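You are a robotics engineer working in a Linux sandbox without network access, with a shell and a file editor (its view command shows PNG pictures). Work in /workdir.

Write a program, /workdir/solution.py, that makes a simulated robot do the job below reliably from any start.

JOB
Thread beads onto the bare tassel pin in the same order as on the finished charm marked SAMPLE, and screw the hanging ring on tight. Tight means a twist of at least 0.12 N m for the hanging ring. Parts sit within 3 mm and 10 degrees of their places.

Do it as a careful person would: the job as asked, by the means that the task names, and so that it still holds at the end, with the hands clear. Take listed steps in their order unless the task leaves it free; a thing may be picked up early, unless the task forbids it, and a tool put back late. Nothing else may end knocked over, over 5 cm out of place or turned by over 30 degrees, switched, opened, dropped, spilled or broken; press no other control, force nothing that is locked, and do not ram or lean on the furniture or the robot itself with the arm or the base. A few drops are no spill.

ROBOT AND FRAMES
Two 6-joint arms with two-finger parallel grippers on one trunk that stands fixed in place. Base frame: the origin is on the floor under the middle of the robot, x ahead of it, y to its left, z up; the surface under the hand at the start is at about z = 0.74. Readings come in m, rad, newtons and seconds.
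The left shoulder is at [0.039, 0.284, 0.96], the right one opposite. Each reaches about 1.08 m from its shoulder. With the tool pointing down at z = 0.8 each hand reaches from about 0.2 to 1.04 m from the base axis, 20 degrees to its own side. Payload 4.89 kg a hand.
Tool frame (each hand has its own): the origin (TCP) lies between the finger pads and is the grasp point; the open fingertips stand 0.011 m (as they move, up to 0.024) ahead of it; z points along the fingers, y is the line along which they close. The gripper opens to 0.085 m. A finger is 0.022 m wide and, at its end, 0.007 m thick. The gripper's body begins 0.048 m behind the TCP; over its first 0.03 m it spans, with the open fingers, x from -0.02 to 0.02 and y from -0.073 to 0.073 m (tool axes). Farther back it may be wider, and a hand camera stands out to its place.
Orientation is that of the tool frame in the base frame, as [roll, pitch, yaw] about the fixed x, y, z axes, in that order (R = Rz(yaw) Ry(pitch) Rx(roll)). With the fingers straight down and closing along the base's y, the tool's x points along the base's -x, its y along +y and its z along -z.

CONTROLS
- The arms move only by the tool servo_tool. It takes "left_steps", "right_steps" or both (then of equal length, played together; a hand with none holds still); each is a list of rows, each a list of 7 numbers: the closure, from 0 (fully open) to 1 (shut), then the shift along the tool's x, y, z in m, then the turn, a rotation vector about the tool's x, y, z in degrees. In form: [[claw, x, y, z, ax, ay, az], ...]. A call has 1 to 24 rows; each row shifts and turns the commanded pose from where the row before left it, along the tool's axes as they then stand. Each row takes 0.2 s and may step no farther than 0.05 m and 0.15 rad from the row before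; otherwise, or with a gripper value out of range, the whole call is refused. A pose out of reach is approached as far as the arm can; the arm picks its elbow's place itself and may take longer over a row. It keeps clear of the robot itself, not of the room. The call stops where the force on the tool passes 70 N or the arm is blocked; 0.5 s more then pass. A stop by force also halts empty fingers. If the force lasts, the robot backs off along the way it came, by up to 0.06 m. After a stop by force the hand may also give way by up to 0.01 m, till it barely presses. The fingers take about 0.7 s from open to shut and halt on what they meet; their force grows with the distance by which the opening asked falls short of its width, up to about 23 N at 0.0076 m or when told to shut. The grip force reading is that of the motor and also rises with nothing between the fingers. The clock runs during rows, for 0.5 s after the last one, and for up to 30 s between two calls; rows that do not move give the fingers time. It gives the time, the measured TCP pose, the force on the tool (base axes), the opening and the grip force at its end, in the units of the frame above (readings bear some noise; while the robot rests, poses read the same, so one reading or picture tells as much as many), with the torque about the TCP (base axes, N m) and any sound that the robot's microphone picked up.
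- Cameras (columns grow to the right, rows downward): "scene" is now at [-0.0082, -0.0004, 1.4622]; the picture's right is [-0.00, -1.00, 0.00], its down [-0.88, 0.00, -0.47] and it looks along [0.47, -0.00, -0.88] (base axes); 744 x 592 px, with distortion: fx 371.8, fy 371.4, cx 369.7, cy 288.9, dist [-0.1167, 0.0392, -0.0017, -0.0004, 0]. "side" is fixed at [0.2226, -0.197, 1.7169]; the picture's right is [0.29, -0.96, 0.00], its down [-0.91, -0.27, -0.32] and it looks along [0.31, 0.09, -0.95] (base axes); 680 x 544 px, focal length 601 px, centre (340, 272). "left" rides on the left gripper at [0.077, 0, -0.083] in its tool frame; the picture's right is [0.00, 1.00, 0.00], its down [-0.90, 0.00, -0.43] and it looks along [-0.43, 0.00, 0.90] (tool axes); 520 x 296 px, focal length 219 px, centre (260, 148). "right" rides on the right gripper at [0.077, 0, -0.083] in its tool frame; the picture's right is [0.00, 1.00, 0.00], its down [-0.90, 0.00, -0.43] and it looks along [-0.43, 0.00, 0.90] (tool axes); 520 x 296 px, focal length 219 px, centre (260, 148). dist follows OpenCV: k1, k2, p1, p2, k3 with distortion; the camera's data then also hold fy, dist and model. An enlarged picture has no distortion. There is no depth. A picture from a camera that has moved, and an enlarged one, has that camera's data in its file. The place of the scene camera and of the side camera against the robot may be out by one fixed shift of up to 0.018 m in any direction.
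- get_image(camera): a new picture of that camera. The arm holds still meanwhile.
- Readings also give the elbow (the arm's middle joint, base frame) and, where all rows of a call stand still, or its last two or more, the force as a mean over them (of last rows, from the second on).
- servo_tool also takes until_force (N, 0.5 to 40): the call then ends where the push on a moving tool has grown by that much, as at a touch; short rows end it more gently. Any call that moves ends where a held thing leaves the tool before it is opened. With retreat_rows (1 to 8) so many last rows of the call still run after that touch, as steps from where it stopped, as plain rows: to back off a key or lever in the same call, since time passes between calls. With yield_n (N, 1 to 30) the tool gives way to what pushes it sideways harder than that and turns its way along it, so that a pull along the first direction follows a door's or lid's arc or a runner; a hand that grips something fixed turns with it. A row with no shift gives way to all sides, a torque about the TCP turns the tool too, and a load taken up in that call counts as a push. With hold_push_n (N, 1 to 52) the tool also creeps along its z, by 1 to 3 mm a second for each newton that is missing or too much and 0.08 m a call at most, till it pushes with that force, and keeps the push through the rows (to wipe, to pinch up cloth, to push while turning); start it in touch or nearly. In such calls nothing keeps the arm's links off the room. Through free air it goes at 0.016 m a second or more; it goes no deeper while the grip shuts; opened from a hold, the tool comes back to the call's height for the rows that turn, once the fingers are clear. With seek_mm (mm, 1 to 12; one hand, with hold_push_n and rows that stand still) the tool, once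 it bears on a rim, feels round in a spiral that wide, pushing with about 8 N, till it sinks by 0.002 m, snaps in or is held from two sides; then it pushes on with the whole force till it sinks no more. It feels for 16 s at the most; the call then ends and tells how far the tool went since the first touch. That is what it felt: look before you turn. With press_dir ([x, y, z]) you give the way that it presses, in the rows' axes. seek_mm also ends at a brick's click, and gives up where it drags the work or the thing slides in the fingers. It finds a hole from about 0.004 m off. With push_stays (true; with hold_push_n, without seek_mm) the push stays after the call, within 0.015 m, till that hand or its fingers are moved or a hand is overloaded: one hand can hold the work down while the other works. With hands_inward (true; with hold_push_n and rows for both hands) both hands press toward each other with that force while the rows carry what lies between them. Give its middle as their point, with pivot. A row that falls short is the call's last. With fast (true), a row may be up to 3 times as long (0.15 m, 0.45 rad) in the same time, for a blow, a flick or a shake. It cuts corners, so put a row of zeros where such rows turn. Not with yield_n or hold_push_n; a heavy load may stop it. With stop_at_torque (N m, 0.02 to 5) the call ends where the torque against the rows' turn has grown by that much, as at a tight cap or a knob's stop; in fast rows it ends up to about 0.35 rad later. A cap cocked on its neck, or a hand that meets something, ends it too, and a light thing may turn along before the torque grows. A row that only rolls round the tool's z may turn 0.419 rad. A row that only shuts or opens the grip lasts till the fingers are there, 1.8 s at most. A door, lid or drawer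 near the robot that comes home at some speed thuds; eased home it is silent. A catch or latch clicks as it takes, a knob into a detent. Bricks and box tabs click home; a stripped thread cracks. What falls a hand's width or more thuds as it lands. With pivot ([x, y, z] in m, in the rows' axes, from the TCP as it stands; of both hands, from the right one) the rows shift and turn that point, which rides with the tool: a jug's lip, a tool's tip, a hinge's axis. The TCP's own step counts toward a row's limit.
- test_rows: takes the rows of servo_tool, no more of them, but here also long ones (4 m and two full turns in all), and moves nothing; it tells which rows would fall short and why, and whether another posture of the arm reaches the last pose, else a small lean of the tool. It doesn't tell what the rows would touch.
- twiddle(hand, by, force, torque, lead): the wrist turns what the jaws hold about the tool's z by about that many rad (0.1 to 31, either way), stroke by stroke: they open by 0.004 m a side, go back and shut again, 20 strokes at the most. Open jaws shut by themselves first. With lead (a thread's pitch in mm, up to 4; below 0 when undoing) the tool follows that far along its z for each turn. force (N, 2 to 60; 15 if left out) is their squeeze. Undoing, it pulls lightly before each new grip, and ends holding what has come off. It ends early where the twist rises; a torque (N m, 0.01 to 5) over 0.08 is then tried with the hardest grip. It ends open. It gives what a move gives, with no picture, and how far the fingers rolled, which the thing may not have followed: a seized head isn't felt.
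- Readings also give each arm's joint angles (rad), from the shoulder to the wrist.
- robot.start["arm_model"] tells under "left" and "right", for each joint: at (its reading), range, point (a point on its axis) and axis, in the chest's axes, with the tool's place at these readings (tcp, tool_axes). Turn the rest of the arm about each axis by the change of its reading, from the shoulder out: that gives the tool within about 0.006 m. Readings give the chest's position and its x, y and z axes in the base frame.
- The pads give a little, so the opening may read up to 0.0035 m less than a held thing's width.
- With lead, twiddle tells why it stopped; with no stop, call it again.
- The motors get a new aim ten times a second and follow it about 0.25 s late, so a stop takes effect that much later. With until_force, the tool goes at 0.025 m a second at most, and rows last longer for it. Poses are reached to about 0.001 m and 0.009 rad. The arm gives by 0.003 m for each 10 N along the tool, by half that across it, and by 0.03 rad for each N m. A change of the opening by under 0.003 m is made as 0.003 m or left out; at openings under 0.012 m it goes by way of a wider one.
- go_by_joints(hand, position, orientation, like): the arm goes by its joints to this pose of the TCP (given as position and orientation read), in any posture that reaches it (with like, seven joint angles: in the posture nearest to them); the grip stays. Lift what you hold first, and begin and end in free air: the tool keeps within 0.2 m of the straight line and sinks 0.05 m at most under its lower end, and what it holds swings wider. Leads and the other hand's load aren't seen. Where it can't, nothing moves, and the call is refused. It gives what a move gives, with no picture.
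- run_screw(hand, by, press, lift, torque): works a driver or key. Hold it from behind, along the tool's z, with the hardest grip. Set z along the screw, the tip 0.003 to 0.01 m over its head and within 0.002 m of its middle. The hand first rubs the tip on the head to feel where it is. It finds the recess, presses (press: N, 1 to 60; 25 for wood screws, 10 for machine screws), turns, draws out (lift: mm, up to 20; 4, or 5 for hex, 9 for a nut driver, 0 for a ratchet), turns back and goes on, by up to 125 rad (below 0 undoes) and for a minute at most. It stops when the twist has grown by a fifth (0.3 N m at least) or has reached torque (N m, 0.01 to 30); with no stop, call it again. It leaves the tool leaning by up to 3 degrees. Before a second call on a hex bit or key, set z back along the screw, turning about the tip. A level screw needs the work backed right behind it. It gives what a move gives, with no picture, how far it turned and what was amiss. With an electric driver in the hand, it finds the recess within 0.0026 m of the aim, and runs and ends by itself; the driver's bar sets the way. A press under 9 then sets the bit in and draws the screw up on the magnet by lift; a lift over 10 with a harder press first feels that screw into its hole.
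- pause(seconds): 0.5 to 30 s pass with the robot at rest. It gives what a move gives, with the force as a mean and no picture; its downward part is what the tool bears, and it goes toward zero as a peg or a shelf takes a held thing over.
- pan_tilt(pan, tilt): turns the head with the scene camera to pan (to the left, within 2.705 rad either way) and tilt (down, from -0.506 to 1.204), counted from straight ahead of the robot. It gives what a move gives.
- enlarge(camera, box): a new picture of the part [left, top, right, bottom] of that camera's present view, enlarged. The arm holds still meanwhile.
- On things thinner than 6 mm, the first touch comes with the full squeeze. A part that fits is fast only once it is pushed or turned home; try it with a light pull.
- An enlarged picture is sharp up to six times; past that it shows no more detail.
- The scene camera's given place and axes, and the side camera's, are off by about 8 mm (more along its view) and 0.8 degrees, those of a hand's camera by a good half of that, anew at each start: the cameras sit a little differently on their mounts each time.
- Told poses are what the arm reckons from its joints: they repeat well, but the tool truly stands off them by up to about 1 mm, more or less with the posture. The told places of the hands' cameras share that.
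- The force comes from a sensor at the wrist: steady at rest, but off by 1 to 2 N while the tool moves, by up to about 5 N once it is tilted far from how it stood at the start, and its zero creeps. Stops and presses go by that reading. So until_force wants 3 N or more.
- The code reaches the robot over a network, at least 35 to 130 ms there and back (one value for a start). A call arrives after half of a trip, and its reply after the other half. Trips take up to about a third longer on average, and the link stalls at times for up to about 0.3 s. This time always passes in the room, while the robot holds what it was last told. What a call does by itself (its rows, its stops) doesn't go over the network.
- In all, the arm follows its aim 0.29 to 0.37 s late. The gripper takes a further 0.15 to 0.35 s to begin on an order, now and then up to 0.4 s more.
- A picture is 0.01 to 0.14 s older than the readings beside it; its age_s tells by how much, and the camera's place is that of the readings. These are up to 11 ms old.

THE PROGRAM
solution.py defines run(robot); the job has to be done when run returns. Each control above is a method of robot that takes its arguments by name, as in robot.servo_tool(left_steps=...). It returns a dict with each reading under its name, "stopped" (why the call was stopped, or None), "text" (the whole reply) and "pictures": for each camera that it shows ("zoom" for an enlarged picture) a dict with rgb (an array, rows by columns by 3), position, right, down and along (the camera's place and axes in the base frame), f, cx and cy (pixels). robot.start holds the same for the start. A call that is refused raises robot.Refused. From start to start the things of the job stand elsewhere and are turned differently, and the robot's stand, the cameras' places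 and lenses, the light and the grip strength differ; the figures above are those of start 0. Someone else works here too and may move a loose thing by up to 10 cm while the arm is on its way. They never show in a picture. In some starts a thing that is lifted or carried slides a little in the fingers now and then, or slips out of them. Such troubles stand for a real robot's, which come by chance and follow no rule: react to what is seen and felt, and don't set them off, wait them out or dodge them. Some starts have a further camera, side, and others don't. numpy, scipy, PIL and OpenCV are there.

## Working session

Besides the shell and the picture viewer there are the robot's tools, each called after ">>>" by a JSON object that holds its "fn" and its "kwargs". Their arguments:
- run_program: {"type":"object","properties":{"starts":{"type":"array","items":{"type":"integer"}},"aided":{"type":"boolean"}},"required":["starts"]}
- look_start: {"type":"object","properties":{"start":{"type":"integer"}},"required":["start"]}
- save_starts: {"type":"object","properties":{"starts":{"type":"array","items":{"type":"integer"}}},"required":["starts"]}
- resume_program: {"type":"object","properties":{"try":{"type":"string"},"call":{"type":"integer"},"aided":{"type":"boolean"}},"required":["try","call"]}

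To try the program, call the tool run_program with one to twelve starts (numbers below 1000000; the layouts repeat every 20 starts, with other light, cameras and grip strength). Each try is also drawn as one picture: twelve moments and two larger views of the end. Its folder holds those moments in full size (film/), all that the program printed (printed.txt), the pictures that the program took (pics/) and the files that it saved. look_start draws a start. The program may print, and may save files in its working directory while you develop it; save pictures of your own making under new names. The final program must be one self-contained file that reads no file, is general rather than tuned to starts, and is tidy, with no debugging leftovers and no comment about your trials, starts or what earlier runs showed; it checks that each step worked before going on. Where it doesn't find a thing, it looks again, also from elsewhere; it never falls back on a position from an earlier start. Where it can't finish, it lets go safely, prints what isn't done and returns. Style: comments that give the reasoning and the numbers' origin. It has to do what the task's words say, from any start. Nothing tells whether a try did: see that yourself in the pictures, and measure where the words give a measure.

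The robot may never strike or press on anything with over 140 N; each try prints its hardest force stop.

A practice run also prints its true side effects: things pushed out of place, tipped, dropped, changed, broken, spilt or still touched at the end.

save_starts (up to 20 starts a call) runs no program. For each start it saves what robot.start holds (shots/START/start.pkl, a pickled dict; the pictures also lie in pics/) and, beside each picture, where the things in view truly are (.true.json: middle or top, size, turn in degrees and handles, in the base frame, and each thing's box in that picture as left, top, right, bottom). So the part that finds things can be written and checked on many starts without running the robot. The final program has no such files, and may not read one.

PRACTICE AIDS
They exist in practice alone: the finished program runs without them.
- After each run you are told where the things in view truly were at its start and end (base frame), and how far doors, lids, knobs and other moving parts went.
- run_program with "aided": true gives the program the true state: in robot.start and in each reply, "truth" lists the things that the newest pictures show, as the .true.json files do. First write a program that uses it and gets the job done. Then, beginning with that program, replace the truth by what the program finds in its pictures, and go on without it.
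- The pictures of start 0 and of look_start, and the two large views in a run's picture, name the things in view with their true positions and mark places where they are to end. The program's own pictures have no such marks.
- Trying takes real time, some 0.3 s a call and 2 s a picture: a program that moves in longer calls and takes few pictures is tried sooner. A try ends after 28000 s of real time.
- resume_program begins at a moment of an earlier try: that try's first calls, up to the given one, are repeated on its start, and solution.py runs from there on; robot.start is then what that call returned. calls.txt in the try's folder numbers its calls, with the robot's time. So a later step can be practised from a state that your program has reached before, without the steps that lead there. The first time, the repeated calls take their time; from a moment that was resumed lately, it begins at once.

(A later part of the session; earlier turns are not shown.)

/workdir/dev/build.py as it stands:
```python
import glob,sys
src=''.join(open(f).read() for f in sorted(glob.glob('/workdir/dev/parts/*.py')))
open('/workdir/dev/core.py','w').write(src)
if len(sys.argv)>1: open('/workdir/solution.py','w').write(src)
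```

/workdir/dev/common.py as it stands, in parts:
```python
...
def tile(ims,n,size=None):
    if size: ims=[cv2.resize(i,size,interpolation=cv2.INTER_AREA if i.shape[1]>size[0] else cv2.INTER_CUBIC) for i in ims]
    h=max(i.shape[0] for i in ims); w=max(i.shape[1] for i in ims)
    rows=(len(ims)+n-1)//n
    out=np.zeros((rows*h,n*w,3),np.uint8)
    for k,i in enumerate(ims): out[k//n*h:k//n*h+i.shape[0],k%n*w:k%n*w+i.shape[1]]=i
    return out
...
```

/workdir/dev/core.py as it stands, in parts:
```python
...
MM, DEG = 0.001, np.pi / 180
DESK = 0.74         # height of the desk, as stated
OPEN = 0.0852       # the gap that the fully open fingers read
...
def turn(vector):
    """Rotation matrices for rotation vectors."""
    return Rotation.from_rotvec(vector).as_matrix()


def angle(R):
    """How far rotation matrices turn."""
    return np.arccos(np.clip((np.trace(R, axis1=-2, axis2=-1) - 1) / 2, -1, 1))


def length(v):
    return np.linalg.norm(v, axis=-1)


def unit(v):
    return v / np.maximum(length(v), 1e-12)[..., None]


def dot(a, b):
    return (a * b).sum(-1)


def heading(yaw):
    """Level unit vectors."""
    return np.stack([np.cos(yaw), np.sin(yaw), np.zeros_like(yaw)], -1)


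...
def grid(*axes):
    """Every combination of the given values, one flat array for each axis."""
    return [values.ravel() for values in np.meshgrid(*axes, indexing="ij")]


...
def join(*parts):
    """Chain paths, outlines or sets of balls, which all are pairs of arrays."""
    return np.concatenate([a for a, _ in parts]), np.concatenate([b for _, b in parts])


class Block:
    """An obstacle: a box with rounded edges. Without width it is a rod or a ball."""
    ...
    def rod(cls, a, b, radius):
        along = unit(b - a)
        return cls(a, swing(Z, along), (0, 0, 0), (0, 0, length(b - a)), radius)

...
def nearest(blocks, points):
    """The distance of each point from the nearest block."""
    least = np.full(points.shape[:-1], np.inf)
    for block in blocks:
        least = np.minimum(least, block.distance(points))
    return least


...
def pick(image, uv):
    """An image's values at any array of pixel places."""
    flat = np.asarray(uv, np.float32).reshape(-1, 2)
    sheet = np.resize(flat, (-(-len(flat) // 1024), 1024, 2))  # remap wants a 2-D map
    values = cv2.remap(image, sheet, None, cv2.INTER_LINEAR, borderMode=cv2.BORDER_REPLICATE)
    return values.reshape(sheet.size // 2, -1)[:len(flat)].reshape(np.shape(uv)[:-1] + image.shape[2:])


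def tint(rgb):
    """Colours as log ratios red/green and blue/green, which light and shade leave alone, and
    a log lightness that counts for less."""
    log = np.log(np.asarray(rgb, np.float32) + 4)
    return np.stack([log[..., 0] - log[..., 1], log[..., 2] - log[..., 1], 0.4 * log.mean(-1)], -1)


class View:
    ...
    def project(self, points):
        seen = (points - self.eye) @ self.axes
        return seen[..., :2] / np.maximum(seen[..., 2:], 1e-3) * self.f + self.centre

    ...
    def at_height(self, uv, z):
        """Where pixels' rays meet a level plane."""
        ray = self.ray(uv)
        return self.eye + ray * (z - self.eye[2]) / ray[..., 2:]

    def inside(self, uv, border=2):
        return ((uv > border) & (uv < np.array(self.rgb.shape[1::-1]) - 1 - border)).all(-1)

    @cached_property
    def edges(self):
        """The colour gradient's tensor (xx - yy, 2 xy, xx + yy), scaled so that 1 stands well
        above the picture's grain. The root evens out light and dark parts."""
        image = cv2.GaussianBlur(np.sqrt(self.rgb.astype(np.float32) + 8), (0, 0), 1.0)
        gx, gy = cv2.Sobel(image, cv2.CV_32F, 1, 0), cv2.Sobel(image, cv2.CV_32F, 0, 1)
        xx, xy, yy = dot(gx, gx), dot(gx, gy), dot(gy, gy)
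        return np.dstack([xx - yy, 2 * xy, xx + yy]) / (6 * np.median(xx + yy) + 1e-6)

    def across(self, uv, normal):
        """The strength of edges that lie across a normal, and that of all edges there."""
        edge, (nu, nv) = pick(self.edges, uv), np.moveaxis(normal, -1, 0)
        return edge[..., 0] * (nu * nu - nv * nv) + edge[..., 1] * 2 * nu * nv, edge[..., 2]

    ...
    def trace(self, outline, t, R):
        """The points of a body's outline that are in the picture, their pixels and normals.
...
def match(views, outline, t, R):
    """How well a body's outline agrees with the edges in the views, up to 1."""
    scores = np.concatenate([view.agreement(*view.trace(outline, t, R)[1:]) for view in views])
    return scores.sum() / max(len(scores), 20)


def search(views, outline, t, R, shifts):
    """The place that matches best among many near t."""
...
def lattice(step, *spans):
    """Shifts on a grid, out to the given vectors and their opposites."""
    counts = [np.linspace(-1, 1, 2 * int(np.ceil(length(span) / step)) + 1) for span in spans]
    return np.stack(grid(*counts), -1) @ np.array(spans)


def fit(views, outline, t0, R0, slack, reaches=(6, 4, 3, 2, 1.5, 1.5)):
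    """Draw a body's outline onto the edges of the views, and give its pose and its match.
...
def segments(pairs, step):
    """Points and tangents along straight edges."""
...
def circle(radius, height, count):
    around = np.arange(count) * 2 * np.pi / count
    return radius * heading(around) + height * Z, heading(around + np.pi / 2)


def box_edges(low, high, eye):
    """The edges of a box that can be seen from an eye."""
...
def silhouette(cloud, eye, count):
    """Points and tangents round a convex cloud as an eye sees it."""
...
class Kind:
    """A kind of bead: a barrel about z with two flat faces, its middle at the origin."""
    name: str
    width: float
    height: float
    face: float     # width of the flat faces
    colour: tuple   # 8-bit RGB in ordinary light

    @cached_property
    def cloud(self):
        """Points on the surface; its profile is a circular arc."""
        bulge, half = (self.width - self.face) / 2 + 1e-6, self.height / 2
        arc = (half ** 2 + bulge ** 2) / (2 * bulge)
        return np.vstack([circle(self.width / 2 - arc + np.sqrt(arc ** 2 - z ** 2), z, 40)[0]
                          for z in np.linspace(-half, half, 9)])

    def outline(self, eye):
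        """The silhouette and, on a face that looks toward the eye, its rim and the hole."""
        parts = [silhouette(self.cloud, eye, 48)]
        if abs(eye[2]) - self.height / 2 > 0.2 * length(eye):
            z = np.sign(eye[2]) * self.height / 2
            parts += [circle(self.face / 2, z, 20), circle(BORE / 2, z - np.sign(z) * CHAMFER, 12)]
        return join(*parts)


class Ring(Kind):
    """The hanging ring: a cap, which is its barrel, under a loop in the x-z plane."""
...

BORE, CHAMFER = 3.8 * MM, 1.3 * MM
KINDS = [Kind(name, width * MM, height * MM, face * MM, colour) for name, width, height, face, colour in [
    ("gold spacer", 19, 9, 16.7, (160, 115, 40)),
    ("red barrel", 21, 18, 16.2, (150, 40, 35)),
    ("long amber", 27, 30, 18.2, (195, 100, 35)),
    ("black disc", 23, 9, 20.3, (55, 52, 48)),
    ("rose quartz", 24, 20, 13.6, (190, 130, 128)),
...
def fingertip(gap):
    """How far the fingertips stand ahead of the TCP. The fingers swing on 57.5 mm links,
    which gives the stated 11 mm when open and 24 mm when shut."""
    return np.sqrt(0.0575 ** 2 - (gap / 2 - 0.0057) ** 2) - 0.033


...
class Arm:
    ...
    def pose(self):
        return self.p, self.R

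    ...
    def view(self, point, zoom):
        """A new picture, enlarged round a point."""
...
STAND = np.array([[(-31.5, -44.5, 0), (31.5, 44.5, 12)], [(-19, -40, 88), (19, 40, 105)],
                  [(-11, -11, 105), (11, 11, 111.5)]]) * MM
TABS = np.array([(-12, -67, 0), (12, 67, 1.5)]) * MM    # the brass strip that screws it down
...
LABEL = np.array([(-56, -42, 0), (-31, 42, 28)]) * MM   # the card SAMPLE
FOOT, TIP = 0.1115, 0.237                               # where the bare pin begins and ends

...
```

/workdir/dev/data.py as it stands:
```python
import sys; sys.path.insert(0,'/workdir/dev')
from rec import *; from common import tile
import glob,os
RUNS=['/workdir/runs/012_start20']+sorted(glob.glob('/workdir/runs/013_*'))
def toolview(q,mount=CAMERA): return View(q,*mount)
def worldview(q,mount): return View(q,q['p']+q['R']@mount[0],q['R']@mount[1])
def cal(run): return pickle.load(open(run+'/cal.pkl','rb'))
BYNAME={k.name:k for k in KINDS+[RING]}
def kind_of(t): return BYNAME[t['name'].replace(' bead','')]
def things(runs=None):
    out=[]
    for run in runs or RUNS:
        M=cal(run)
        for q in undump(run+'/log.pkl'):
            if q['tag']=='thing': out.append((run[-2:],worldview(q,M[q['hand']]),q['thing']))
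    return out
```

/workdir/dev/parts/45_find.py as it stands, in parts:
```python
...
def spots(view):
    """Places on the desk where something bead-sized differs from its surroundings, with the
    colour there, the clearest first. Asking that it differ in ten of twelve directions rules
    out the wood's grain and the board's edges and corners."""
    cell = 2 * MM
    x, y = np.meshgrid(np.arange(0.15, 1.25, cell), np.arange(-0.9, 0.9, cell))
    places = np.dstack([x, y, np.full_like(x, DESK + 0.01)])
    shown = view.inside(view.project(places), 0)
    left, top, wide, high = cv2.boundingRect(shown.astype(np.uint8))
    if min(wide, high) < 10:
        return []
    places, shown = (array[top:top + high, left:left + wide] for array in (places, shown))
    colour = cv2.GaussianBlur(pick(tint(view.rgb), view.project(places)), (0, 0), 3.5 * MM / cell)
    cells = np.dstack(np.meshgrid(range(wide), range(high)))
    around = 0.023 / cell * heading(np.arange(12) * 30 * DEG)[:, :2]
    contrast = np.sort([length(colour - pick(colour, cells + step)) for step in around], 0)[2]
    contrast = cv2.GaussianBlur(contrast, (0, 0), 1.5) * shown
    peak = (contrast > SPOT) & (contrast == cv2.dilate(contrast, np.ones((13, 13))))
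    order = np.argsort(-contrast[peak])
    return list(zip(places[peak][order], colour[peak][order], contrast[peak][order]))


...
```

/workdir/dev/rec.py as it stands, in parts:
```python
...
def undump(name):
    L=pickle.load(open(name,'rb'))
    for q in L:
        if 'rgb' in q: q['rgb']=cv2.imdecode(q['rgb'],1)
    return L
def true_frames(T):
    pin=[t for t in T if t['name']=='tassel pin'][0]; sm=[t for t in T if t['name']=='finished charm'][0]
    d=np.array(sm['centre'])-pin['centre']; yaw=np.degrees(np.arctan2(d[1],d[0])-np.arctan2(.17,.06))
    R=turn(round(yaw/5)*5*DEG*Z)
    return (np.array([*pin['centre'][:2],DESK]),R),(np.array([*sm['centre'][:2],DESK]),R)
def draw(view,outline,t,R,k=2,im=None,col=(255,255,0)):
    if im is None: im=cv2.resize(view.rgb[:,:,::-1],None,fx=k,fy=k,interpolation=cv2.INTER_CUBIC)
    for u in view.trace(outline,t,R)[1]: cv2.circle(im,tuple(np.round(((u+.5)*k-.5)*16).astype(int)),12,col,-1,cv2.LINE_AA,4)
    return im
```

```bash
cd /workdir/dev; python - <<'E'
p='parts/45_find.py'; s=open(p).read()
a=s.index("    around = 0.023"); b=s.index("    contrast = cv2.GaussianBlur")
s=s[:a]+'''    around = 0.023 / cell * heading(np.arange(6) * 30 * DEG)[:, :2]
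    both = [dot(colour - pick(colour, cells + step), colour - pick(colour, cells - step)) for step in around]
    contrast = np.sqrt(np.maximum(np.sort(both, 0)[1], 0))
'''+s[b:]
s+='''

def stand_outline(eye):
    pairs = [edge for low, high in STAND for edge in box_edges(low, high, eye)]
    (x, y, _), (_, _, z), start = *TABS, STAND[0, 0, 1]
    for side in (-1, 1):
        corners = np.array([(x, start, z), (x, y, z), (-x, y, z), (-x, start, z)]) * (1, side, 1)
        pairs += list(zip(corners, corners[1:]))
    return segments(pairs, 4 * MM)


def likely_stands(view):
    """Poses at which a stand matches a wide view, the best first. Colour picks the places worth
    matching: two brass tabs with no brass beyond them, and red where the tassel's head would be."""
    colour = tint(cv2.GaussianBlur(view.rgb, (0, 0), 1))[..., :2]
    brass, red = (cv2.GaussianBlur(np.exp(-np.square(length(colour - shade) / 0.25)).astype(np.float32), (0, 0), 1.5)
                  for shade in (np.array([0.25, -0.75]), np.array([0.7, -0.15])))
    x, y = grid(np.arange(0.2, 1.15, 5 * MM), np.arange(-0.85, 0.85, 5 * MM))
    places = np.c_[x, y, np.full_like(x, DESK)]
    places = places[view.inside(view.project(places))]
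    yaws = np.arange(0, 180, 7.5) * DEG

    def seen(image, offset):
        return pick(image, view.project(places + offset))

    scores = np.array([sum(seen(brass, side * 0.056 * along) - seen(brass, side * 0.08 * along) for side in (-1, 1))
                       for along in heading(yaws + np.pi / 2)])
    score = scores.max(0) + seen(red, FOOT * Z) - seen(red, 0.05 * X) - seen(red, -0.05 * X)
    found = []
    for _ in range(12):
        i = score.argmax()
        R = turn(yaws[scores[:, i].argmax()] * Z)
        t = search([view], stand_outline, places[i], R, lattice(2 * MM, 0.01 * X, 0.01 * Y))
        found.append(fit([view], stand_outline, t, R, LEVEL, (4, 3, 2, 1.5)) + (score[i],))
        score[length(places - places[i]) < 0.02] = -np.inf
    return sorted(found, key=lambda pose: -pose[2])


LEVEL = (0.01, 0.01, 1e-5, 1e-5, 1e-5, 0.1)
'''
open(p,'w').write(s)
E
python build.py; python t_spot.py | head -2; cat > t_stand.py <<'E'
from data import *
import time
for run in RUNS:
    M=cal(run); L=undump(run+'/log.pkl'); T=L[0]['truth']; pin,smp=true_frames(T)
    for q in L:
        if q['tag']=='far2':
            v=worldview(q,M[q['hand']])
            vis=[bool(v.inside(v.project(s[0]+.05*Z),10)) for s in (pin,smp)]
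            t0=time.time(); F=likely_stands(v); dt=time.time()-t0
            o=[]
            for s,vi in zip((pin,smp),vis):
                k=[i for i,f in enumerate(F) if length(f[0]-s[0])<.008]
                o.append('%d:%.2f/%.1f'%(k[0],F[k[0]][2],F[k[0]][3]) if k else ('MISS' if vi else '-'))
            fp=[f for f in F if min(length(f[0]-s[0]) for s in (pin,smp))>.03]
            print(run[-2:],q['hand'][0],*o,'fp %.2f'%fp[0][2],end=' | ')
    for q in L:
        if q['tag']=='farstand':
            v=worldview(q,M[q['hand']]); s=smp if q['which'] else pin
            t,R,m=fit([v],stand_outline,s[0]+[.003,-.002,0],turn(.03*Z)@s[1],LEVEL,(9,6,4,3,2,2))
            print('%.2f'%m,((t-s[0])[:2]*1000).round(0),'%.1f'%np.degrees(angle(R.T@s[1])),end=' ')
    print()
print(dt)
E
python t_stand.py
```

```text
0.039504289627075195 131 [(0.0, 13, 'black disc bead', '24'), (0.0, 46, 'black disc bead', '24'), (0.12, 5, 'black disc bead', '34'), (0.13, 4, 'black disc bead', '28'), (0.14, 3, 'white disc bead', '24'), (0.14, 4, 'white disc bead', '27'), (0.15, 2, 'black disc bead', '23'), (0.21, 4, 'rose quartz bead', '22'), (0.27, 3, 'hanging ring', '28'), (0.31, 3, 'rose quartz bead', '21')] 46.38965401897341
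98 [(0.642, '32', array([-0.04, -0.26])), (0.614, '23', array([ 0.05, -0.3 ])), (0.57, '23', array([-0.02, -0.26])), (0.562, '20', array([-0.1 , -0.19])), (0.558, '32', array([-0.1 , -0.19])), (0.475, '38', array([-0.1 , -0.19])), (0.231, '23', array([-0.03, -0.26])), (0.201, '23', array([ 0.09, -0.12])), (0.179, '21', array([-0.18, -0.51])), (0.157, '24', array([-0.19, -0.51])), (0.151, '27', array([ 0.01, -0.1 ])), (0.143, '22', array([-0.19, -0.51])), (0.139, '20', array([ 0.25, -0.09])), (0.138, '20', array([ 0.25, -0.1 ])), (0.131, '27', array([-0.18, -0.51])), (0.125, '20', array([ 0.25, -0.06])), (0.123, '30', array([ 0.25, -0.06])), (0.117, '30', array([ 0.25, -0.09])), (0.116, '21', array([ 0.25, -0.1 ])), (0.11, '28', array([ 0.25, -0.1 ])), (0.108, '21', array([-0.23,  0.3 ])), (0.105, '24', array([ 0.25, -0.1 ])), (0.101, '20', array([ 0.25, -0.03])), (0.101, '34', array([ 0.25, -0.1 ]))]
20 l 2:0.32/1.2 0:0.34/1.4 fp 0.08 | 20 r 0:0.37/1.6 MISS fp 0.16 | 0.53 [4. 1.] 0.0 0.47 [4. 1.] 0.1 0.62 [ 2. -2.] 0.1 0.59 [ 2. -2.] 0.1 
21 l 1:0.41/2.1 0:0.46/0.9 fp 0.12 | 21 l - - fp 0.15 | 21 r - - fp 0.14 | 21 r MISS MISS fp 0.23 | 0.65 [ 3. -2.] 0.0 0.55 [ 3. -1.] 0.1 0.65 [-0. -1.] 0.1 0.53 [-0. -1.] 0.1 
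22 l 0:0.41/2.2 1:0.37/1.4 fp 0.08 | 22 l - - fp 0.08 | 22 r - - fp 0.19 | 22 r MISS 2:0.12/1.2 fp 0.17 | 0.67 [-2. -1.] 0.0 0.52 [-1. -1.] 0.1 0.64 [ 1. -2.] 0.1 0.55 [ 1. -2.] 0.0 
23 l - - fp 0.31 | 23 l - 0:0.38/1.3 fp 0.17 | 23 r - - fp 0.14 | 23 r 0:0.45/1.1 1:0.39/1.1 fp 0.18 | 0.68 [ 1. -1.] 0.2 0.55 [ 1. -0.] 0.1 0.61 [3. 3.] 0.1 0.48 [4. 5.] 0.1 
24 l 0:0.35/1.8 1:0.32/1.4 fp 0.10 | 24 l - - fp 0.14 | 24 r - - fp 0.33 | 24 r 0:0.36/1.4 MISS fp 0.18 | 0.56 [-3. -6.] 0.1 0.29 [-1. -6.] 1.5 0.59 [ 1. -1.] 0.3 0.47 [ 2. -1.] 0.1 
27 l 0:0.40/1.9 MISS fp 0.19 | 27 l - - fp 0.11 | 27 r - - fp 0.16 | 27 r 0:0.38/1.5 MISS fp 0.14 | 0.64 [ 0. -0.] 0.1 0.42 [ 0. -0.] 0.1 0.64 [ 2. -2.] 0.2 0.46 [ 2. -2.] 0.2 
28 l 0:0.44/1.9 1:0.39/0.9 fp 0.11 | 28 l - - fp 0.16 | 28 r - - fp 0.23 | 28 r 0:0.51/1.3 MISS fp 0.29 | 0.67 [ 1. -2.] 0.0 0.52 [ 1. -2.] 0.0 0.67 [1. 0.] 0.1 0.53 [1. 0.] 0.1 
30 l 0:0.35/1.8 1:0.33/1.4 fp 0.08 | 30 l - - fp 0.16 | 30 r - - fp 0.16 | 30 r 0:0.35/1.3 MISS fp 0.21 | 0.63 [-2. -1.] 0.0 0.31 [-0. -1.] 1.8 0.61 [ 1. -0.] 0.2 0.55 [ 1. -0.] 0.1 
32 l - - fp 0.26 | 32 l - 0:0.37/1.5 fp 0.13 | 32 r - - fp 0.12 | 32 r 0:0.44/0.9 1:0.42/1.1 fp 0.21 | 0.71 [1. 1.] 0.1 0.54 [1. 2.] 0.1 0.62 [2. 3.] 0.4 0.51 [2. 5.] 0.1 
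34 l 0:0.38/1.9 1:0.29/1.4 fp 0.11 | 34 l - - fp 0.17 | 34 r - - fp 0.13 | 34 r 0:0.37/1.6 MISS fp 0.20 | 0.27 [ 2. -3.] 0.0 0.27 [-1. -3.] 3.0 0.63 [6. 1.] 0.1 0.47 [7. 2.] 0.1 
38 l 0:0.41/1.7 2:0.33/1.5 fp 0.10 | 38 l - - fp 0.12 | 38 r - - fp 0.17 | 38 r 0:0.34/1.4 MISS fp 0.12 | 0.66 [-0. -2.] 0.0 0.44 [-0. -2.] 0.1 0.63 [1. 0.] 0.0 0.49 [2. 0.] 0.1 
0.18502378463745117
```

```bash
cd /workdir/dev; python - <<'E'
p='parts/45_find.py'; s=open(p).read()
a=s.index("    colour = cv2.GaussianBlur(pick(tint"); b=s.index("    peak =")
s=s[:a]+'''    colour = cv2.medianBlur(pick(tint(cv2.blur(view.rgb, (2, 2))), view.project(places)), 5)
    cells = np.dstack(np.meshgrid(range(wide), range(high)))
    around = 0.023 / cell * heading(np.arange(12) * 30 * DEG)[:, :2]
    contrast = np.sort([length(colour - pick(colour, cells + step)) for step in around], 0)[2]
    contrast = cv2.GaussianBlur(cv2.erode(contrast * shown, np.ones((3, 3))), (0, 0), 2)
'''+s[b:]
open(p,'w').write(s)
E
python build.py; python t_spot.py | head -2
```

```text
0.044178009033203125 131 [(0.09, 6, 'black disc bead', '34'), (0.14, 2, 'hanging ring', '28'), (0.15, 4, 'hanging ring', '32'), (0.18, 2, 'white disc bead', '27'), (0.19, 1, 'hanging ring', '24'), (0.2, 2, 'black disc bead', '28'), (0.2, 3, 'hanging ring', '23'), (0.21, 2, 'hanging ring', '38'), (0.21, 2, 'black disc bead', '24'), (0.22, 3, 'white disc bead', '24')] 6.403124237432854
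81 [(0.601, '32', array([-0.04, -0.26])), (0.574, '23', array([ 0.05, -0.3 ])), (0.468, '23', array([-0.03, -0.26])), (0.429, '20', array([-0.1 , -0.19])), (0.421, '32', array([-0.1 , -0.19])), (0.387, '38', array([-0.1 , -0.19])), (0.192, '24', array([-0.14, -0.51])), (0.159, '22', array([-0.14, -0.51])), (0.155, '34', array([-0.01, -0.51])), (0.154, '32', array([ 0.1 , -0.51])), (0.153, '23', array([-0.02, -0.26])), (0.15, '21', array([-0.15, -0.51])), (0.15, '24', array([-0.18, -0.51])), (0.139, '27', array([-0.17, -0.51])), (0.137, '34', array([ 0.02, -0.51])), (0.134, '21', array([-0.17, -0.51])), (0.134, '27', array([-0.14, -0.51])), (0.128, '22', array([-0.18, -0.51])), (0.125, '38', array([ 0.26, -0.07])), (0.124, '30', array([ 0.26, -0.09])), (0.121, '24', array([ 0.26, -0.12])), (0.12, '20', array([ 0.26, -0.09])), (0.114, '24', array([ 0.26, -0.08])), (0.113, '22', array([ 0.26, -0.07]))]
```

```bash
cd /workdir/dev; cat > parts/45_find.py <<'E'


# ---------------------------------------------------------------- finding things in pictures

# How far a fit may move what stands flat on the desk: shifts in m, turns in rad.
LEVEL = (0.01, 0.01, 1e-5, 1e-5, 1e-5, 0.1)
# Log ratios red/green and blue/green, as measured in pictures.
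BRASS, TASSEL, GREY = (0.25, -0.75), (0.7, -0.15), (0.0, 0.0)


def hunt(views, probes, places, yaws, count):
    """The count most likely poses of a fixture, by colour alone. Each probe is a shade, a
    point of the fixture, and +1 if the shade belongs there or -1 if it doesn't."""
    turns = turn(yaws[:, None] * Z)
    score = np.zeros((len(yaws), len(places)))
    for view in views:
        colour = tint(cv2.blur(view.rgb, (3, 3)))[..., :2]
        likeness = {shade: cv2.blur(np.exp(-np.square(length(colour - np.float32(shade)) / 0.25)), (5, 5))
                    for shade, _, _ in probes}
        shown = view.inside(view.project(places), -40)
        for shade, point, sign in probes if shown.any() else ():
            uv = view.project(places[shown] + (turns @ point)[:, None])
            score[:, shown] += sign * pick(likeness[shade], uv) * view.inside(uv)
    poses = []
    for _ in range(count):
        yaw, place = np.unravel_index(score.argmax(), score.shape)
        poses.append((places[place], turns[yaw]))
        score[:, length(places - places[place]) < 0.03] = -np.inf
    return poses


def settle(view, outline, t, R, within):
    """Fit what stands flat on the desk, from a guess some mm and a few degrees off."""
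    shifts = lattice(2.5 * length(t - view.eye) / view.f, within * X, within * Y)
    turns = turn(np.outer(np.arange(-9, 10, 3) * DEG, Z)) @ R
    guesses = [(search([view], outline, t, S, shifts), S) for S in turns]
    t, R = max(guesses, key=lambda pose: match([view], outline, *pose))
    return fit([view], outline, t, R, LEVEL, (3, 2, 2, 1.5))


def pad_outline(_eye):
    """The open finger pads in the tool frame: the light strip along the side that faces the
    camera, and the rim of the gripping face. Sizes in mm, fitted to close pictures."""
    edges = [[(x, y, -7), (x, y, -36)] for x, y in ((11, 0.3), (11, 1.9), (11, 7), (-11, 0.3))]
    edges += [[(11, 2.7, z), (11, 6.2, z)] for z in (-2.6, -37)] * 4    # short, so they count more
    edges += [[(-6, 0.3, 0.7), (6, 0.3, 0.7)], [(-9, 0.3, -37), (9, 0.3, -37)]]
    edges = np.array(edges) * MM + (0, OPEN / 2, fingertip(OPEN))
    return segments(np.r_[edges, edges * (1, -1, 1)], 1 * MM)


def stand_outline(eye):
    """The edges of a stand and its two tabs that its own boxes don't hide."""
    edges = [edge for low, high in STAND for edge in box_edges(low, high, eye)]
    (_, _, _), (x, y, z) = TABS
    for side in (-1, 1):
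        corners = np.array([(x, STAND[0, 1, 1], z), (x, y, z), (-x, y, z), (-x, STAND[0, 1, 1], z)]) * (1, side, 1)
        edges += list(zip(corners, corners[1:]))
    points, tangents = segments(edges, 4 * MM)
    probes = points[:, None] + unit(eye - points)[:, None] * np.arange(0.003, 0.16, 0.006)[:, None]
    hidden = nearest([Block(np.zeros(3), np.eye(3), low, high) for low, high in STAND], probes).min(1) == 0
    return points[~hidden], tangents[~hidden]


def board_outline(_eye):
    corners = BOARD[1] * [(1, 1, 1), (1, -1, 1), (-1, -1, 1), (-1, 1, 1), (1, 1, 1)]
    return segments(list(zip(corners, corners[1:])), 8 * MM)


# A stand shows two brass tabs with none beyond them, and red on top but not beside it.
STAND_PROBES = [(BRASS, side * reach * Y, sign) for side in (-1, 1) for reach, sign in ((0.056, 1), (0.082, -1))]
STAND_PROBES += [(TASSEL, FOOT * Z + shift * X, sign) for shift, sign in ((0, 1), (-0.04, -0.5), (0.04, -0.5))]
# The board is grey just inside each edge and not outside.
BOARD_PROBES = [(GREY, turn(side * DEG * Z) @ (BOARD[1, 0] - 0.008 * sign, along, 0), sign)
                for side in range(0, 360, 90) for along in (-0.07, 0.07) for sign in (-1, 1)]


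def spots(view):
    """Places on the desk where something bead-sized differs from its surroundings, the clearest
    first. Asking that it differ in ten of twelve directions rules out the wood's grain and the
    board's edges and corners. The faintest bead, the black disc in glare, differs by 0.09."""
    cell = 2 * MM
    x, y = np.meshgrid(np.arange(0.1, 1.25, cell), np.arange(-0.9, 0.9, cell))
    places = np.dstack([x, y, np.full_like(x, DESK + 0.01)])
    shown = view.inside(view.project(places), 0)
    left, top, wide, high = cv2.boundingRect(shown.astype(np.uint8))
    if min(wide, high) < 10:
        return []
    places, shown = (array[top:top + high, left:left + wide] for array in (places, shown))
    colour = cv2.medianBlur(pick(tint(cv2.blur(view.rgb, (2, 2))), view.project(places)), 5)
    cells = np.dstack(np.meshgrid(range(wide), range(high)))
    around = 0.023 / cell * heading(np.arange(12) * 30 * DEG)[:, :2]
    contrast = np.sort([length(colour - pick(colour, cells + step)) for step in around], 0)[2]
    contrast = cv2.GaussianBlur(cv2.erode(contrast * shown, np.ones((3, 3))), (0, 0), 2)
    peak = (contrast > 0.07) & (contrast == cv2.dilate(contrast, np.ones((13, 13))))
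    return places[peak][np.argsort(-contrast[peak])]


def colour_miss(view, thing, light):
    """How unlike its kind's colour a thing looks; 1 is about the most that a true one does.
    Glare bleaches flat faces, so only the darker half of its pixels is asked. light is the
    lightness of the desk or board round it."""
    rim = silhouette(thing.kind.cloud, (view.eye - thing.t) @ thing.R, 32)[0] @ thing.R.T
    pixels = tint(pick(view.rgb, view.project(thing.t + np.multiply.outer((0.5, 0.7, 0.8, 0.9), rim)))).reshape(-1, 3)
    dark = pixels[np.argsort(pixels[:, 2])[:len(pixels) // 2]]
    return thing.kind.unlike(np.median(dark, 0) - light * Z)


def ground_light(view):
    return np.median(tint(view.rgb[::4, ::4])[..., 2])


def resting_turns(kind):
    """The ways in which a thing may rest: upright, leaning on the board's edge, or lying."""
    if kind is RING:
        lying = turn(90 * DEG * Y) @ turn(90 * DEG * Z)    # with its loop level
        return [turn(yaw * DEG * Z) for yaw in range(0, 180, 15)] + [
            turn(yaw * DEG * Z) @ lying for yaw in range(0, 360, 15)]
    return [np.eye(3)] + [turn(yaw * DEG * Z) @ turn(tilt * DEG * Y)
                          for tilt, yaws in ((20, range(0, 360, 45)), (90, range(0, 180, 15))) for yaw in yaws]


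def locate(view, kind, place, floor, within=8 * MM):
    """The best pose for a thing of this kind near a place on the desk, and its match."""
    shifts = lattice(2.5 * length(place - view.eye) / view.f, within * X, within * Y)
    uv, guesses = view.project(place), []
    for R in resting_turns(kind):
        leaning = 0.5 < R[2, 2] < 0.99
        height = (DESK if leaning else floor) - (kind.cloud @ R.T)[:, 2].min()
        t = search([view], kind.outline, view.at_height(uv, height), R, shifts)
        guesses.append((match([view], kind.outline, t, R), t, R))
    fits = []
    for _, t, R in sorted(guesses, key=lambda guess: -guess[0])[:3] + guesses[:1]:
        upright = R[2, 2] > 0.99
        tilt = 1e-3 if upright else 0.1
        t, R, score = fit([view], kind.outline, t, R, (0.003, 0.003, 0.001, tilt, tilt, 0.2), (3, 2, 1.5, 1.5))
        # Most things stand upright, so another pose has to match clearly better.
        fits.append((Thing(kind, t, R), score - 0.05 * (not upright)))
    return max(fits, key=lambda found: found[1])


def identify(view, place, floor):
    """The thing near a place in a close picture, by shape and colour together, or None."""
    light = ground_light(view)
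    patch = tint(pick(view.rgb, view.project(place + lattice(2 * MM, 0.008 * X, 0.008 * Y))))
    best, most = None, 0.45
    for kind in KINDS + [RING]:
        if np.percentile(kind.unlike(patch - light * Z), 15) < 1.5:
            thing, score = locate(view, kind, place, floor)
            miss = colour_miss(view, thing, light)
            DBG.append((kind.name, round(score, 2), round(miss, 2), round(np.degrees(np.arccos(min(1, abs(thing.R[2, 2])))))))
            if miss < 1.5 and score - 0.2 * miss > most:
                best, most = thing, score - 0.2 * miss
    return best


DBG = []
E
git_ok=1; mv parts/50_desk.py parts/40_desk.py; python - <<'E'
p='parts/40_desk.py'; s=open(p).read()
s=s.replace("FOOT, TIP =","BOARD = np.array([(-95, -95, 0), (95, 95, 6)]) * MM     # the grey bead board\nFOOT, TIP =")
open(p,'w').write(s)
p='parts/25_parts.py'; s=open(p).read()
s=s.replace("    colour: tuple   # 8-bit RGB in ordinary light\n","    colour: tuple   # its tint, with the lightness counted from that of the ground\n")
s=s.replace('''    def outline(self, eye):
        """The silhouette and, on''','''    def unlike(self, tints):
        """How far tints lie from this kind's, in units of the spread between lamps and cameras.
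        Strong colours vary more than greys, and lightness more than hue."""
        spread = 0.13 + 0.15 * length(np.array(self.colour[:2]))
        return length((tints - self.colour) / (spread, spread, 0.24))

    def outline(self, eye):
        """The silhouette and, on''',1)
a=s.index('    ("gold spacer"')
s=s[:a]+'''    ("gold spacer", 19, 9, 16.7, (0.28, -0.8, 0.0)),
    ("red barrel", 21, 18, 16.2, (0.95, -0.12, -0.15)),
    ("long amber", 27, 30, 18.2, (0.62, -0.9, 0.0)),
    ("black disc", 23, 9, 20.3, (0.03, -0.06, -0.22)),
    ("rose quartz", 24, 20, 13.6, (0.34, -0.06, 0.15)),
    ("white disc", 23, 9, 20.3, (0.03, -0.1, 0.3)),
    ("green jade", 19, 14, 14.1, (-0.55, -0.33, -0.05)),
    ("blue barrel", 21, 18, 16.2, (-0.19, 0.52, -0.2)),
    ("purple amethyst", 24, 20, 13.6, (0.37, 0.52, -0.1))]]
RING = Ring("hanging ring", 15 * MM, 12 * MM, 15 * MM, (0.3, -0.83, -0.08))


@dataclass(eq=False)
class Thing:
    """A bead or the ring, with its pose."""
    kind: Kind
    t: np.ndarray
    R: np.ndarray

    def balls(self):
        kind = self.kind
        if kind is RING:
            points, radii = np.outer((0, kind.RISE), Z), np.array([kind.width / 2, kind.LOOP + kind.WIRE])
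        else:
            points, radii = np.outer((-1, 1), Z) * max(kind.height - kind.face, 0) / 2, np.full(2, kind.width / 2)
        return self.t + points @ self.R.T, radii

    def blocks(self):
        return [Block.rod(point, point, radius) for point, radius in zip(*self.balls())]
'''
open(p,'w').write(s)
E
python build.py; cat > t_id.py <<'E'
from data import *
import core,time
D=things(); rng=np.random.default_rng(0); bad=0; cols={}; margins=[]; ims=[]; t0=time.time()
for s,v,t in D:
    k=kind_of(t); c=np.array(t['centre']); core.DBG.clear()
    floor=DESK+(0.006 if t['foot_top_z'][0]>.744 else 0)
    place=v.at_height(v.project(c),DESK+.01)+np.r_[rng.uniform(-.004,.004,2),0]
    th=identify(v,place,floor)
    tilt=th and np.degrees(np.arccos(min(1,abs(th.R[2,2])))); tt=t.get('tilt',0); tt=min(tt,180-tt)
    sc=sorted([(d[1]-.2*d[2],d[0]) for d in core.DBG])[::-1]
    if th is None or th.kind is not k or abs(tilt-tt)>8 or sc[0][0]<.6 or (len(sc)>1 and sc[0][0]-sc[1][0]<.2):
        print(s,k.name,tt,th and th.kind.name,[(a,float(b),float(c),d) for a,b,c,d in core.DBG])
        if th: ims.append(cv2.getRectSubPix(draw(v,th.kind.outline,th.t,th.R,2),(240,240),tuple(v.project(th.t)*2)))
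    if th and th.kind is k:
        rim = silhouette(k.cloud, (v.eye - th.t) @ th.R, 32)[0] @ th.R.T
        px = tint(pick(v.rgb, v.project(th.t + np.multiply.outer((0.5, 0.7, 0.8, 0.9), rim)))).reshape(-1, 3)
        cols.setdefault(k.name,[]).append(np.median(px[np.argsort(px[:,2])[:64]],0)-ground_light(v)*Z)
        if k is RING: print('   ring yaw err',round((np.degrees(np.arctan2(th.R[1,0],th.R[0,0]))-t['yaw']+90)%180-90),((th.t-c)*1000).round(1))
print(len(D),(time.time()-t0)/len(D))
for k,a in cols.items(): print(k,np.mean(a,0).round(2),np.min(a,0).round(2),np.max(a,0).round(2))
if ims: cv2.imwrite('v.png',tile(ims[:24],8))
E
python t_id.py
```

```text
20 red barrel 0 None [('red barrel', 0.9, 1.81, 0)]
20 hanging ring 0 None [('gold spacer', 0.39, 2.72, 89), ('long amber', 0.2, 2.3, 0), ('hanging ring', 0.7, 2.06, 0)]
20 purple amethyst 0 purple amethyst [('purple amethyst', 0.84, 0.27, 88)]
21 gold spacer 0 None [('gold spacer', 0.86, 1.74, 0), ('long amber', 0.37, 2.45, 0), ('hanging ring', 0.31, 0.86, 0)]
21 purple amethyst 0 purple amethyst [('purple amethyst', 0.67, 0.27, 87)]
21 hanging ring 0 None [('gold spacer', 0.4, 0.39, 88), ('long amber', 0.2, 2.35, 21), ('rose quartz', 0.24, 3.47, 90), ('hanging ring', 0.62, 0.86, 0)]
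22 long amber 0 long amber [('gold spacer', 0.75, 1.18, 22), ('long amber', 0.92, 1.39, 0), ('hanging ring', 0.26, 2.12, 0)]
23 long amber 0 None [('long amber', 0.92, 1.54, 0)]
23 red barrel 0 None [('red barrel', 0.94, 1.56, 0)]
23 hanging ring 0 None [('gold spacer', 0.42, 0.8, 90), ('long amber', 0.23, 2.2, 0), ('hanging ring', 0.51, 0.44, 0)]
24 long amber 0 gold spacer [('gold spacer', 0.72, 1.33, 21), ('long amber', 0.92, 1.95, 0), ('hanging ring', 0.28, 1.91, 0)]
24 hanging ring 0 None [('gold spacer', 0.42, 1.82, 88), ('long amber', 0.21, 2.31, 0), ('hanging ring', 0.54, 0.48, 0)]
24 red barrel 0 None [('red barrel', 0.88, 1.52, 0)]
24 black disc 19 None [('black disc', 0.65, 1.33, 21)]
24 purple amethyst 0 purple amethyst [('black disc', 0.76, 4.78, 0), ('purple amethyst', 0.76, 0.37, 86)]
27 hanging ring 0 None [('gold spacer', 0.52, 1.77, 89), ('long amber', 0.24, 2.28, 88), ('hanging ring', 0.61, 1.43, 0)]
27 red barrel 85 red barrel [('red barrel', 0.62, 0.49, 86), ('rose quartz', 0.54, 2.97, 90)]
28 hanging ring 0 None [('gold spacer', 0.41, 0.83, 90), ('long amber', 0.22, 2.48, 90), ('hanging ring', 0.52, 0.53, 0)]
28 red barrel 0 None [('red barrel', 0.94, 1.87, 0), ('rose quartz', 0.73, 4.8, 90)]
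30 long amber 0 None [('gold spacer', 0.69, 1.5, 24), ('long amber', 0.93, 1.67, 0), ('hanging ring', 0.32, 1.65, 89)]
30 hanging ring 0 None [('gold spacer', 0.44, 0.82, 90), ('long amber', 0.18, 2.24, 20), ('hanging ring', 0.53, 0.64, 0)]
   ring yaw err 0 [  0.4   0.4 -11. ]
32 long amber 0 long amber [('gold spacer', 0.74, 1.14, 20), ('long amber', 0.95, 1.28, 0), ('hanging ring', 0.33, 1.9, 0)]
32 black disc 0 black disc [('black disc', 0.9, 0.81, 0), ('white disc', 0.9, 1.57, 0)]
34 hanging ring 0 None [('gold spacer', 0.39, 2.54, 89), ('long amber', 0.22, 1.66, 0), ('hanging ring', 0.61, 2.16, 0)]
34 red barrel 0 red barrel [('red barrel', 0.86, 1.37, 0)]
38 hanging ring 0 hanging ring [('gold spacer', 0.56, 0.98, 90), ('long amber', 0.29, 2.36, 0), ('hanging ring', 0.65, 0.43, 0)]
   ring yaw err -2 [  0.7  -0.5 -11. ]
38 red barrel 0 None [('red barrel', 0.92, 1.55, 0)]
38 purple amethyst 0 purple amethyst [('purple amethyst', 0.85, 0.24, 88)]
109 0.10434707589105728
gold spacer [ 0.29 -0.83  0.01] [ 0.21 -1.02 -0.24] [ 0.39 -0.69  0.13]
black disc [ 0.04 -0.05 -0.18] [ 0.   -0.12 -0.25] [ 0.09  0.   -0.05]
rose quartz [ 0.36 -0.07  0.11] [ 0.32 -0.18 -0.01] [ 0.43 -0.    0.23]
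green jade [-0.55 -0.43 -0.11] [-0.64 -0.5  -0.23] [-0.39 -0.36 -0.04]
purple amethyst [ 0.4   0.52 -0.13] [ 0.35  0.46 -0.18] [ 0.43  0.57 -0.11]
white disc [ 0.03 -0.11  0.31] [ 0.  -0.2  0.2] [ 0.1  -0.05  0.35]
red barrel [ 1.03 -0.33 -0.22] [ 0.89 -0.45 -0.31] [ 1.15 -0.24 -0.12]
long amber [ 0.64 -1.15 -0.08] [ 0.62 -1.27 -0.14] [ 0.67 -0.91 -0.01]
blue barrel [-0.19  0.49 -0.24] [-0.24  0.41 -0.28] [-0.14  0.57 -0.21]
hanging ring [ 0.34 -0.84 -0.13] [ 0.29 -0.87 -0.14] [ 0.4  -0.82 -0.12]
```

```bash
cd /workdir/dev; cat > t_ring.py <<'E'
from data import *
ims=[]
for run in RUNS[:8]:
    M=cal(run); L=undump(run+'/log.pkl'); pin,smp=true_frames(L[0]['truth'])
    for q in L:
        if q['tag']=='sample':
            v=worldview(q,M[q['hand']]); t=smp[0]+(FOOT+.118+.006)*Z
            G=[fit([v],RING.outline,search([v],RING.outline,t,R,lattice(.7*MM,.005*X,.005*Y)),R,LEVEL,(2,1.5)) for R in resting_turns(RING)[:12]]
            t,R,s=max(G,key=lambda g:g[2]); print(s,t-smp[0],R[:2,0])
            u=v.project(t+.01*Z)
            if len(ims)<8:
                ims.append(cv2.resize(cv2.getRectSubPix(v.rgb[:,:,::-1].copy(),(80,80),tuple(u)),None,fx=5,fy=5,interpolation=cv2.INTER_CUBIC))
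                ims.append(cv2.getRectSubPix(draw(v,RING.outline,t,R,5),(400,400),tuple(u*5+2)))
cv2.imwrite('v.png',tile(ims,4))
E
python t_ring.py; ls ../runs/006_start0/pics ../runs/004_start0/pics | head -60
```

```text
0.7033309936169269 [ 0.0013 -0.0001  0.2355] [-0.0087  1.    ]
0.6745100625761292 [0.0002 0.0012 0.2355] [-0.2595  0.9657]
0.651889421554573 [ 0.0016 -0.0007  0.2355] [0.2472 0.969 ]
0.6791947128498473 [-0.0004 -0.0003  0.2355] [-0.7005  0.7136]
0.6891908276399207 [0.0012 0.0013 0.2355] [0.0059 1.    ]
0.7466587031464507 [-0.0003  0.0012  0.2355] [-0.0013  1.    ]
0.7246496795926232 [ 0.0001 -0.      0.2355] [-0.2672  0.9637]
0.7215792565226442 [-0.      0.0001  0.2355] [0.0083 1.    ]
../runs/004_start0/pics:
000_left.json
000_left.png
000_right.json
000_right.png
000_scene.json
000_scene.png
000_side.json
000_side.png
011_zoom.json
011_zoom.png
015_zoom.json
015_zoom.png
029_zoom.json
029_zoom.png
032_zoom.json
032_zoom.png
046_zoom.json
046_zoom.png
050_zoom.json
050_zoom.png
064_zoom.json
064_zoom.png
068_zoom.json
068_zoom.png
082_zoom.json
082_zoom.png
086_zoom.json
086_zoom.png
099_zoom.json
099_zoom.png
103_zoom.json
103_zoom.png
116_zoom.json
116_zoom.png
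119_zoom.json
119_zoom.png
130_zoom.json
130_zoom.png
131_zoom.json
131_zoom.png

../runs/006_start0/pics:
112_zoom.json
112_zoom.png
115_zoom.json
115_zoom.png
120_zoom.json
120_zoom.png
122_zoom.json
122_zoom.png
127_zoom.json
127_zoom.png
135_zoom.json
135_zoom.png
```

View /workdir/dev/v.png

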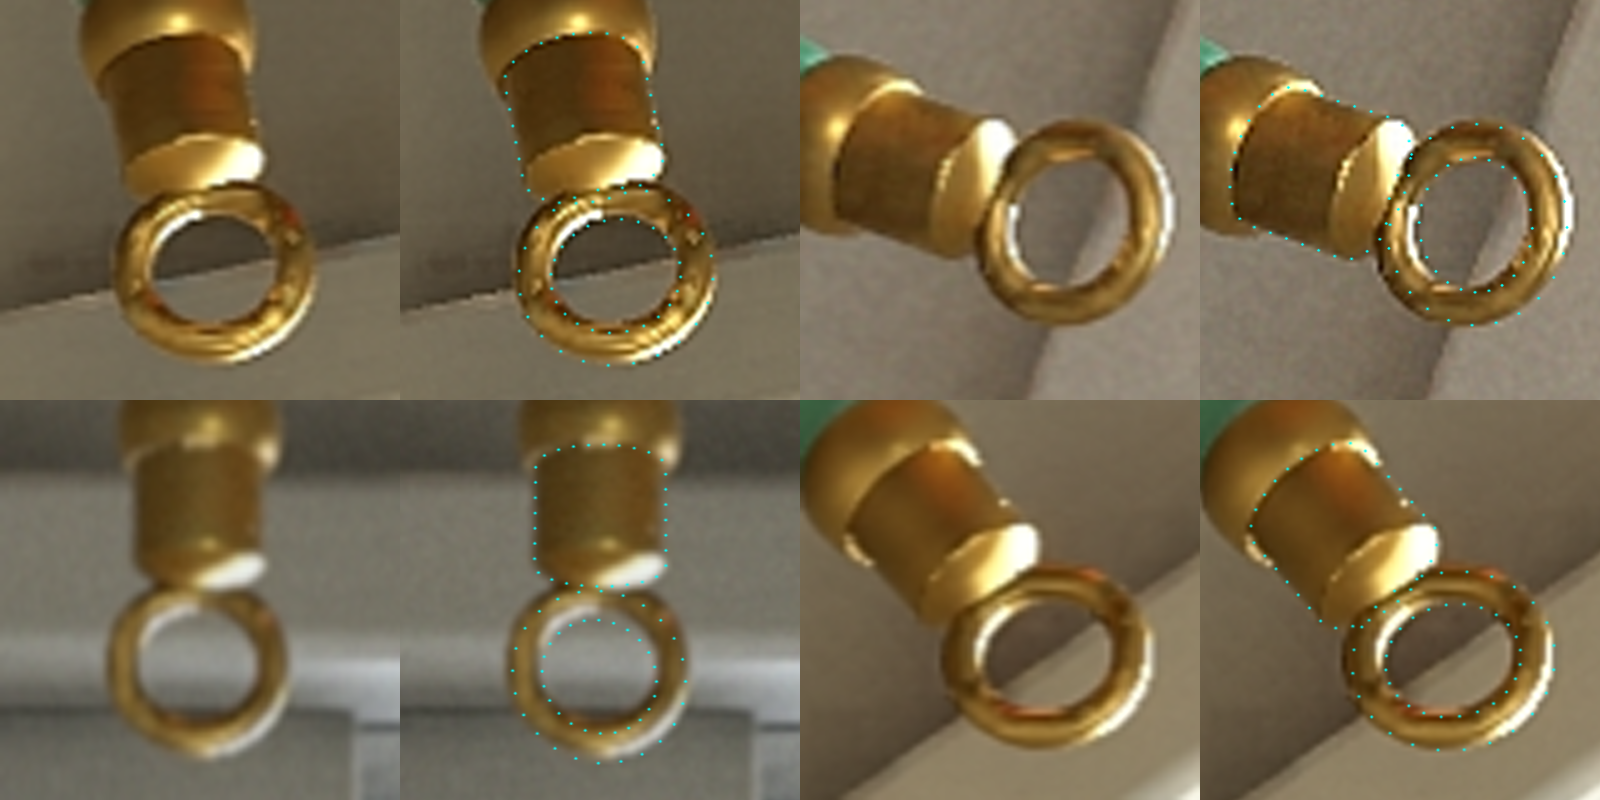

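```bash
cd /workdir/dev; python - <<'E'
p='parts/25_parts.py'; s=open(p).read()
a=s.index("    @cached_property\n    def loop"); b=s.index("BORE, CHAMFER")
s=s[:a]+'''    def outline(self, eye):
        """The cap's silhouette and top rim and both sides of the wire, less what the wire hides."""
        middle, tangents = (part[:, [0, 2, 1]] for part in circle(self.LOOP, 0, 40))
        middle = middle + self.RISE * Z
        edge = self.WIRE * unit(np.cross(tangents, eye - middle))
        points, tangents = join(silhouette(self.cloud, eye, 32), circle(self.width / 2, self.height / 2, 16),
                                (middle + edge, tangents), (middle - edge, tangents))
        sight, toward = unit(eye - points)[:, None], middle - points[:, None]
        hidden = (dot(toward, sight) > self.WIRE) & (length(np.cross(toward, sight)) < 0.8 * self.WIRE)
        return points[~hidden.any(1)], tangents[~hidden.any(1)]


'''+s[b:]
s=s.replace('''        spread = 0.13 + 0.15 * length(np.array(self.colour[:2]))
        return length((tints - self.colour) / (spread, spread, 0.24))''','''        hue = np.array([*self.colour[:2], 0])
        axes = np.array([unit(hue), np.cross(Z, unit(hue)), Z])
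        return length((tints - self.colour) @ axes.T / (0.15 + 0.25 * length(hue), 0.14 + 0.04 * length(hue), 0.24))''')
s=s.replace("Strong colours vary more than greys, and lightness more than hue.","The strength of a colour and its lightness vary more than its hue.")
open(p,'w').write(s)
p='parts/45_find.py'; s=open(p).read()
a=s.index("def colour_miss"); b=s.index("def ground_light")
s=s[:a]+'''def thing_tint(view, thing):
    """A thing's tint. Glare bleaches flat faces, so its lightness is that of its darker parts."""
    rim = silhouette(thing.kind.cloud, (view.eye - thing.t) @ thing.R, 32)[0] @ thing.R.T
    points = thing.t + np.multiply.outer((0.4, 0.6, 0.8, 0.9), rim).reshape(-1, 3)
    pixels = tint(pick(view.rgb, view.project(points)))
    return np.r_[np.median(pixels[:, :2], 0), np.percentile(pixels[:, 2], 20) - ground_light(view)]


'''+s[b:]
s=s.replace("colour_miss(view, thing, light)","kind.unlike(thing_tint(view, thing))")
a=s.index("    shifts = lattice(2.5 * length(place"); b=s.index("def identify")
s=s[:a]+'''    def evidence(pose):
        """Clear edges count for a pose and missing ones against it. A mean would favour poses
        that show little but their silhouette."""
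        agreement = view.agreement(*view.trace(kind.outline, *pose[:2])[1:])
        return (agreement - 0.4).sum() + 3 * (pose[1][2, 2] > 0.99)     # most things stand upright

    shifts = lattice(2.5 * length(place - view.eye) / view.f, within * X, within * Y)
    guesses, fits = [], []
    for R in resting_turns(kind):
        leaning = 0.5 < R[2, 2] < 0.99
        height = (DESK if leaning else floor) - (kind.cloud @ R.T)[:, 2].min()
        guesses.append((search([view], kind.outline, view.at_height(view.project(place), height), R, shifts), R))
    for t, R in sorted(guesses, key=evidence)[-4:]:
        tilt = 1e-3 if R[2, 2] > 0.99 else 0.1
        fits.append(fit([view], kind.outline, t, R, (0.003, 0.003, 0.001, tilt, tilt, 0.2), (3, 2, 1.5, 1.5)))
    t, R, score = max(fits, key=evidence)
    return Thing(kind, t, R), score


'''+s[b:]
open(p,'w').write(s)
E
python build.py; cat > t_ring.py <<'E'
from data import *
import core
D=[(s,v,t) for s,v,t in things() if kind_of(t) is RING]
def sharp(v,o,t,R): return np.log1p(np.maximum(v.across(*v.trace(o,t,R)[1:])[0],0)).mean()
k=RING
for it in range(3):
    F=[locate(v,RING,np.array(t['centre'])-.011*Z,DESK+(0.006 if t['foot_top_z'][0]>.744 else 0),.004) for s,v,t in D]
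    for f in ('LOOP','WIRE','RISE'):
        v0=getattr(Ring,f); sc=[]; g=np.arange(-1,1.01,.1)*MM*(2 if f=='RISE' else .5)
        for d in g:
            setattr(Ring,f,v0+d); sc.append(np.mean([sharp(v,RING.outline,th.t,th.R) for (s,v,t),(th,_) in zip(D,F)]))
        setattr(Ring,f,v0+g[np.argmax(sc)])
    print(Ring.LOOP,Ring.WIRE,Ring.RISE,np.round([f[1] for f in F],2))
for w in (14.4,14.7,15,15.3,15.6):
  print(w,[round(np.mean([sharp(v,lambda e:circle(w/2*MM,h*MM,24),th.t,th.R) for (s,v,t),(th,_) in zip(D,F)]),2).item() for h in (4,5,6,7,8,9)])
print([round((np.degrees(np.arctan2(th.R[1,0],th.R[0,0]))-t['yaw']+90)%180-90) for (s,v,t),(th,_) in zip(D,F)])
cv2.imwrite('v.png',tile([cv2.getRectSubPix(draw(v,RING.outline,th.t,th.R,3),(330,330),tuple(v.project(th.t+.01*Z)*3)) for (s,v,t),(th,_) in zip(D,F)],5))
E
python t_ring.py
```

```text
0.0084 0.0016499999999999998 0.0178 [0.78 0.67 0.67 0.65 0.7  0.71 0.71 0.76 0.66 0.73]
0.00865 0.0015499999999999997 0.0176 [0.81 0.67 0.63 0.68 0.74 0.74 0.64 0.76 0.68 0.72]
0.008749999999999999 0.0015499999999999995 0.0176 [0.81 0.61 0.71 0.69 0.75 0.74 0.67 0.77 0.69 0.72]
14.4 [3.05, 3.21, 3.2, 2.87, 2.56, 2.26]
14.7 [3.0, 3.27, 3.32, 3.06, 2.68, 2.35]
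15 [2.86, 3.21, 3.29, 3.08, 2.72, 2.37]
15.3 [2.66, 2.95, 3.09, 2.98, 2.65, 2.33]
15.6 [2.4, 2.58, 2.78, 2.75, 2.5, 2.21]
[4, 0, 1, -1, -1, -1, -3, -2, -1, -3]
```

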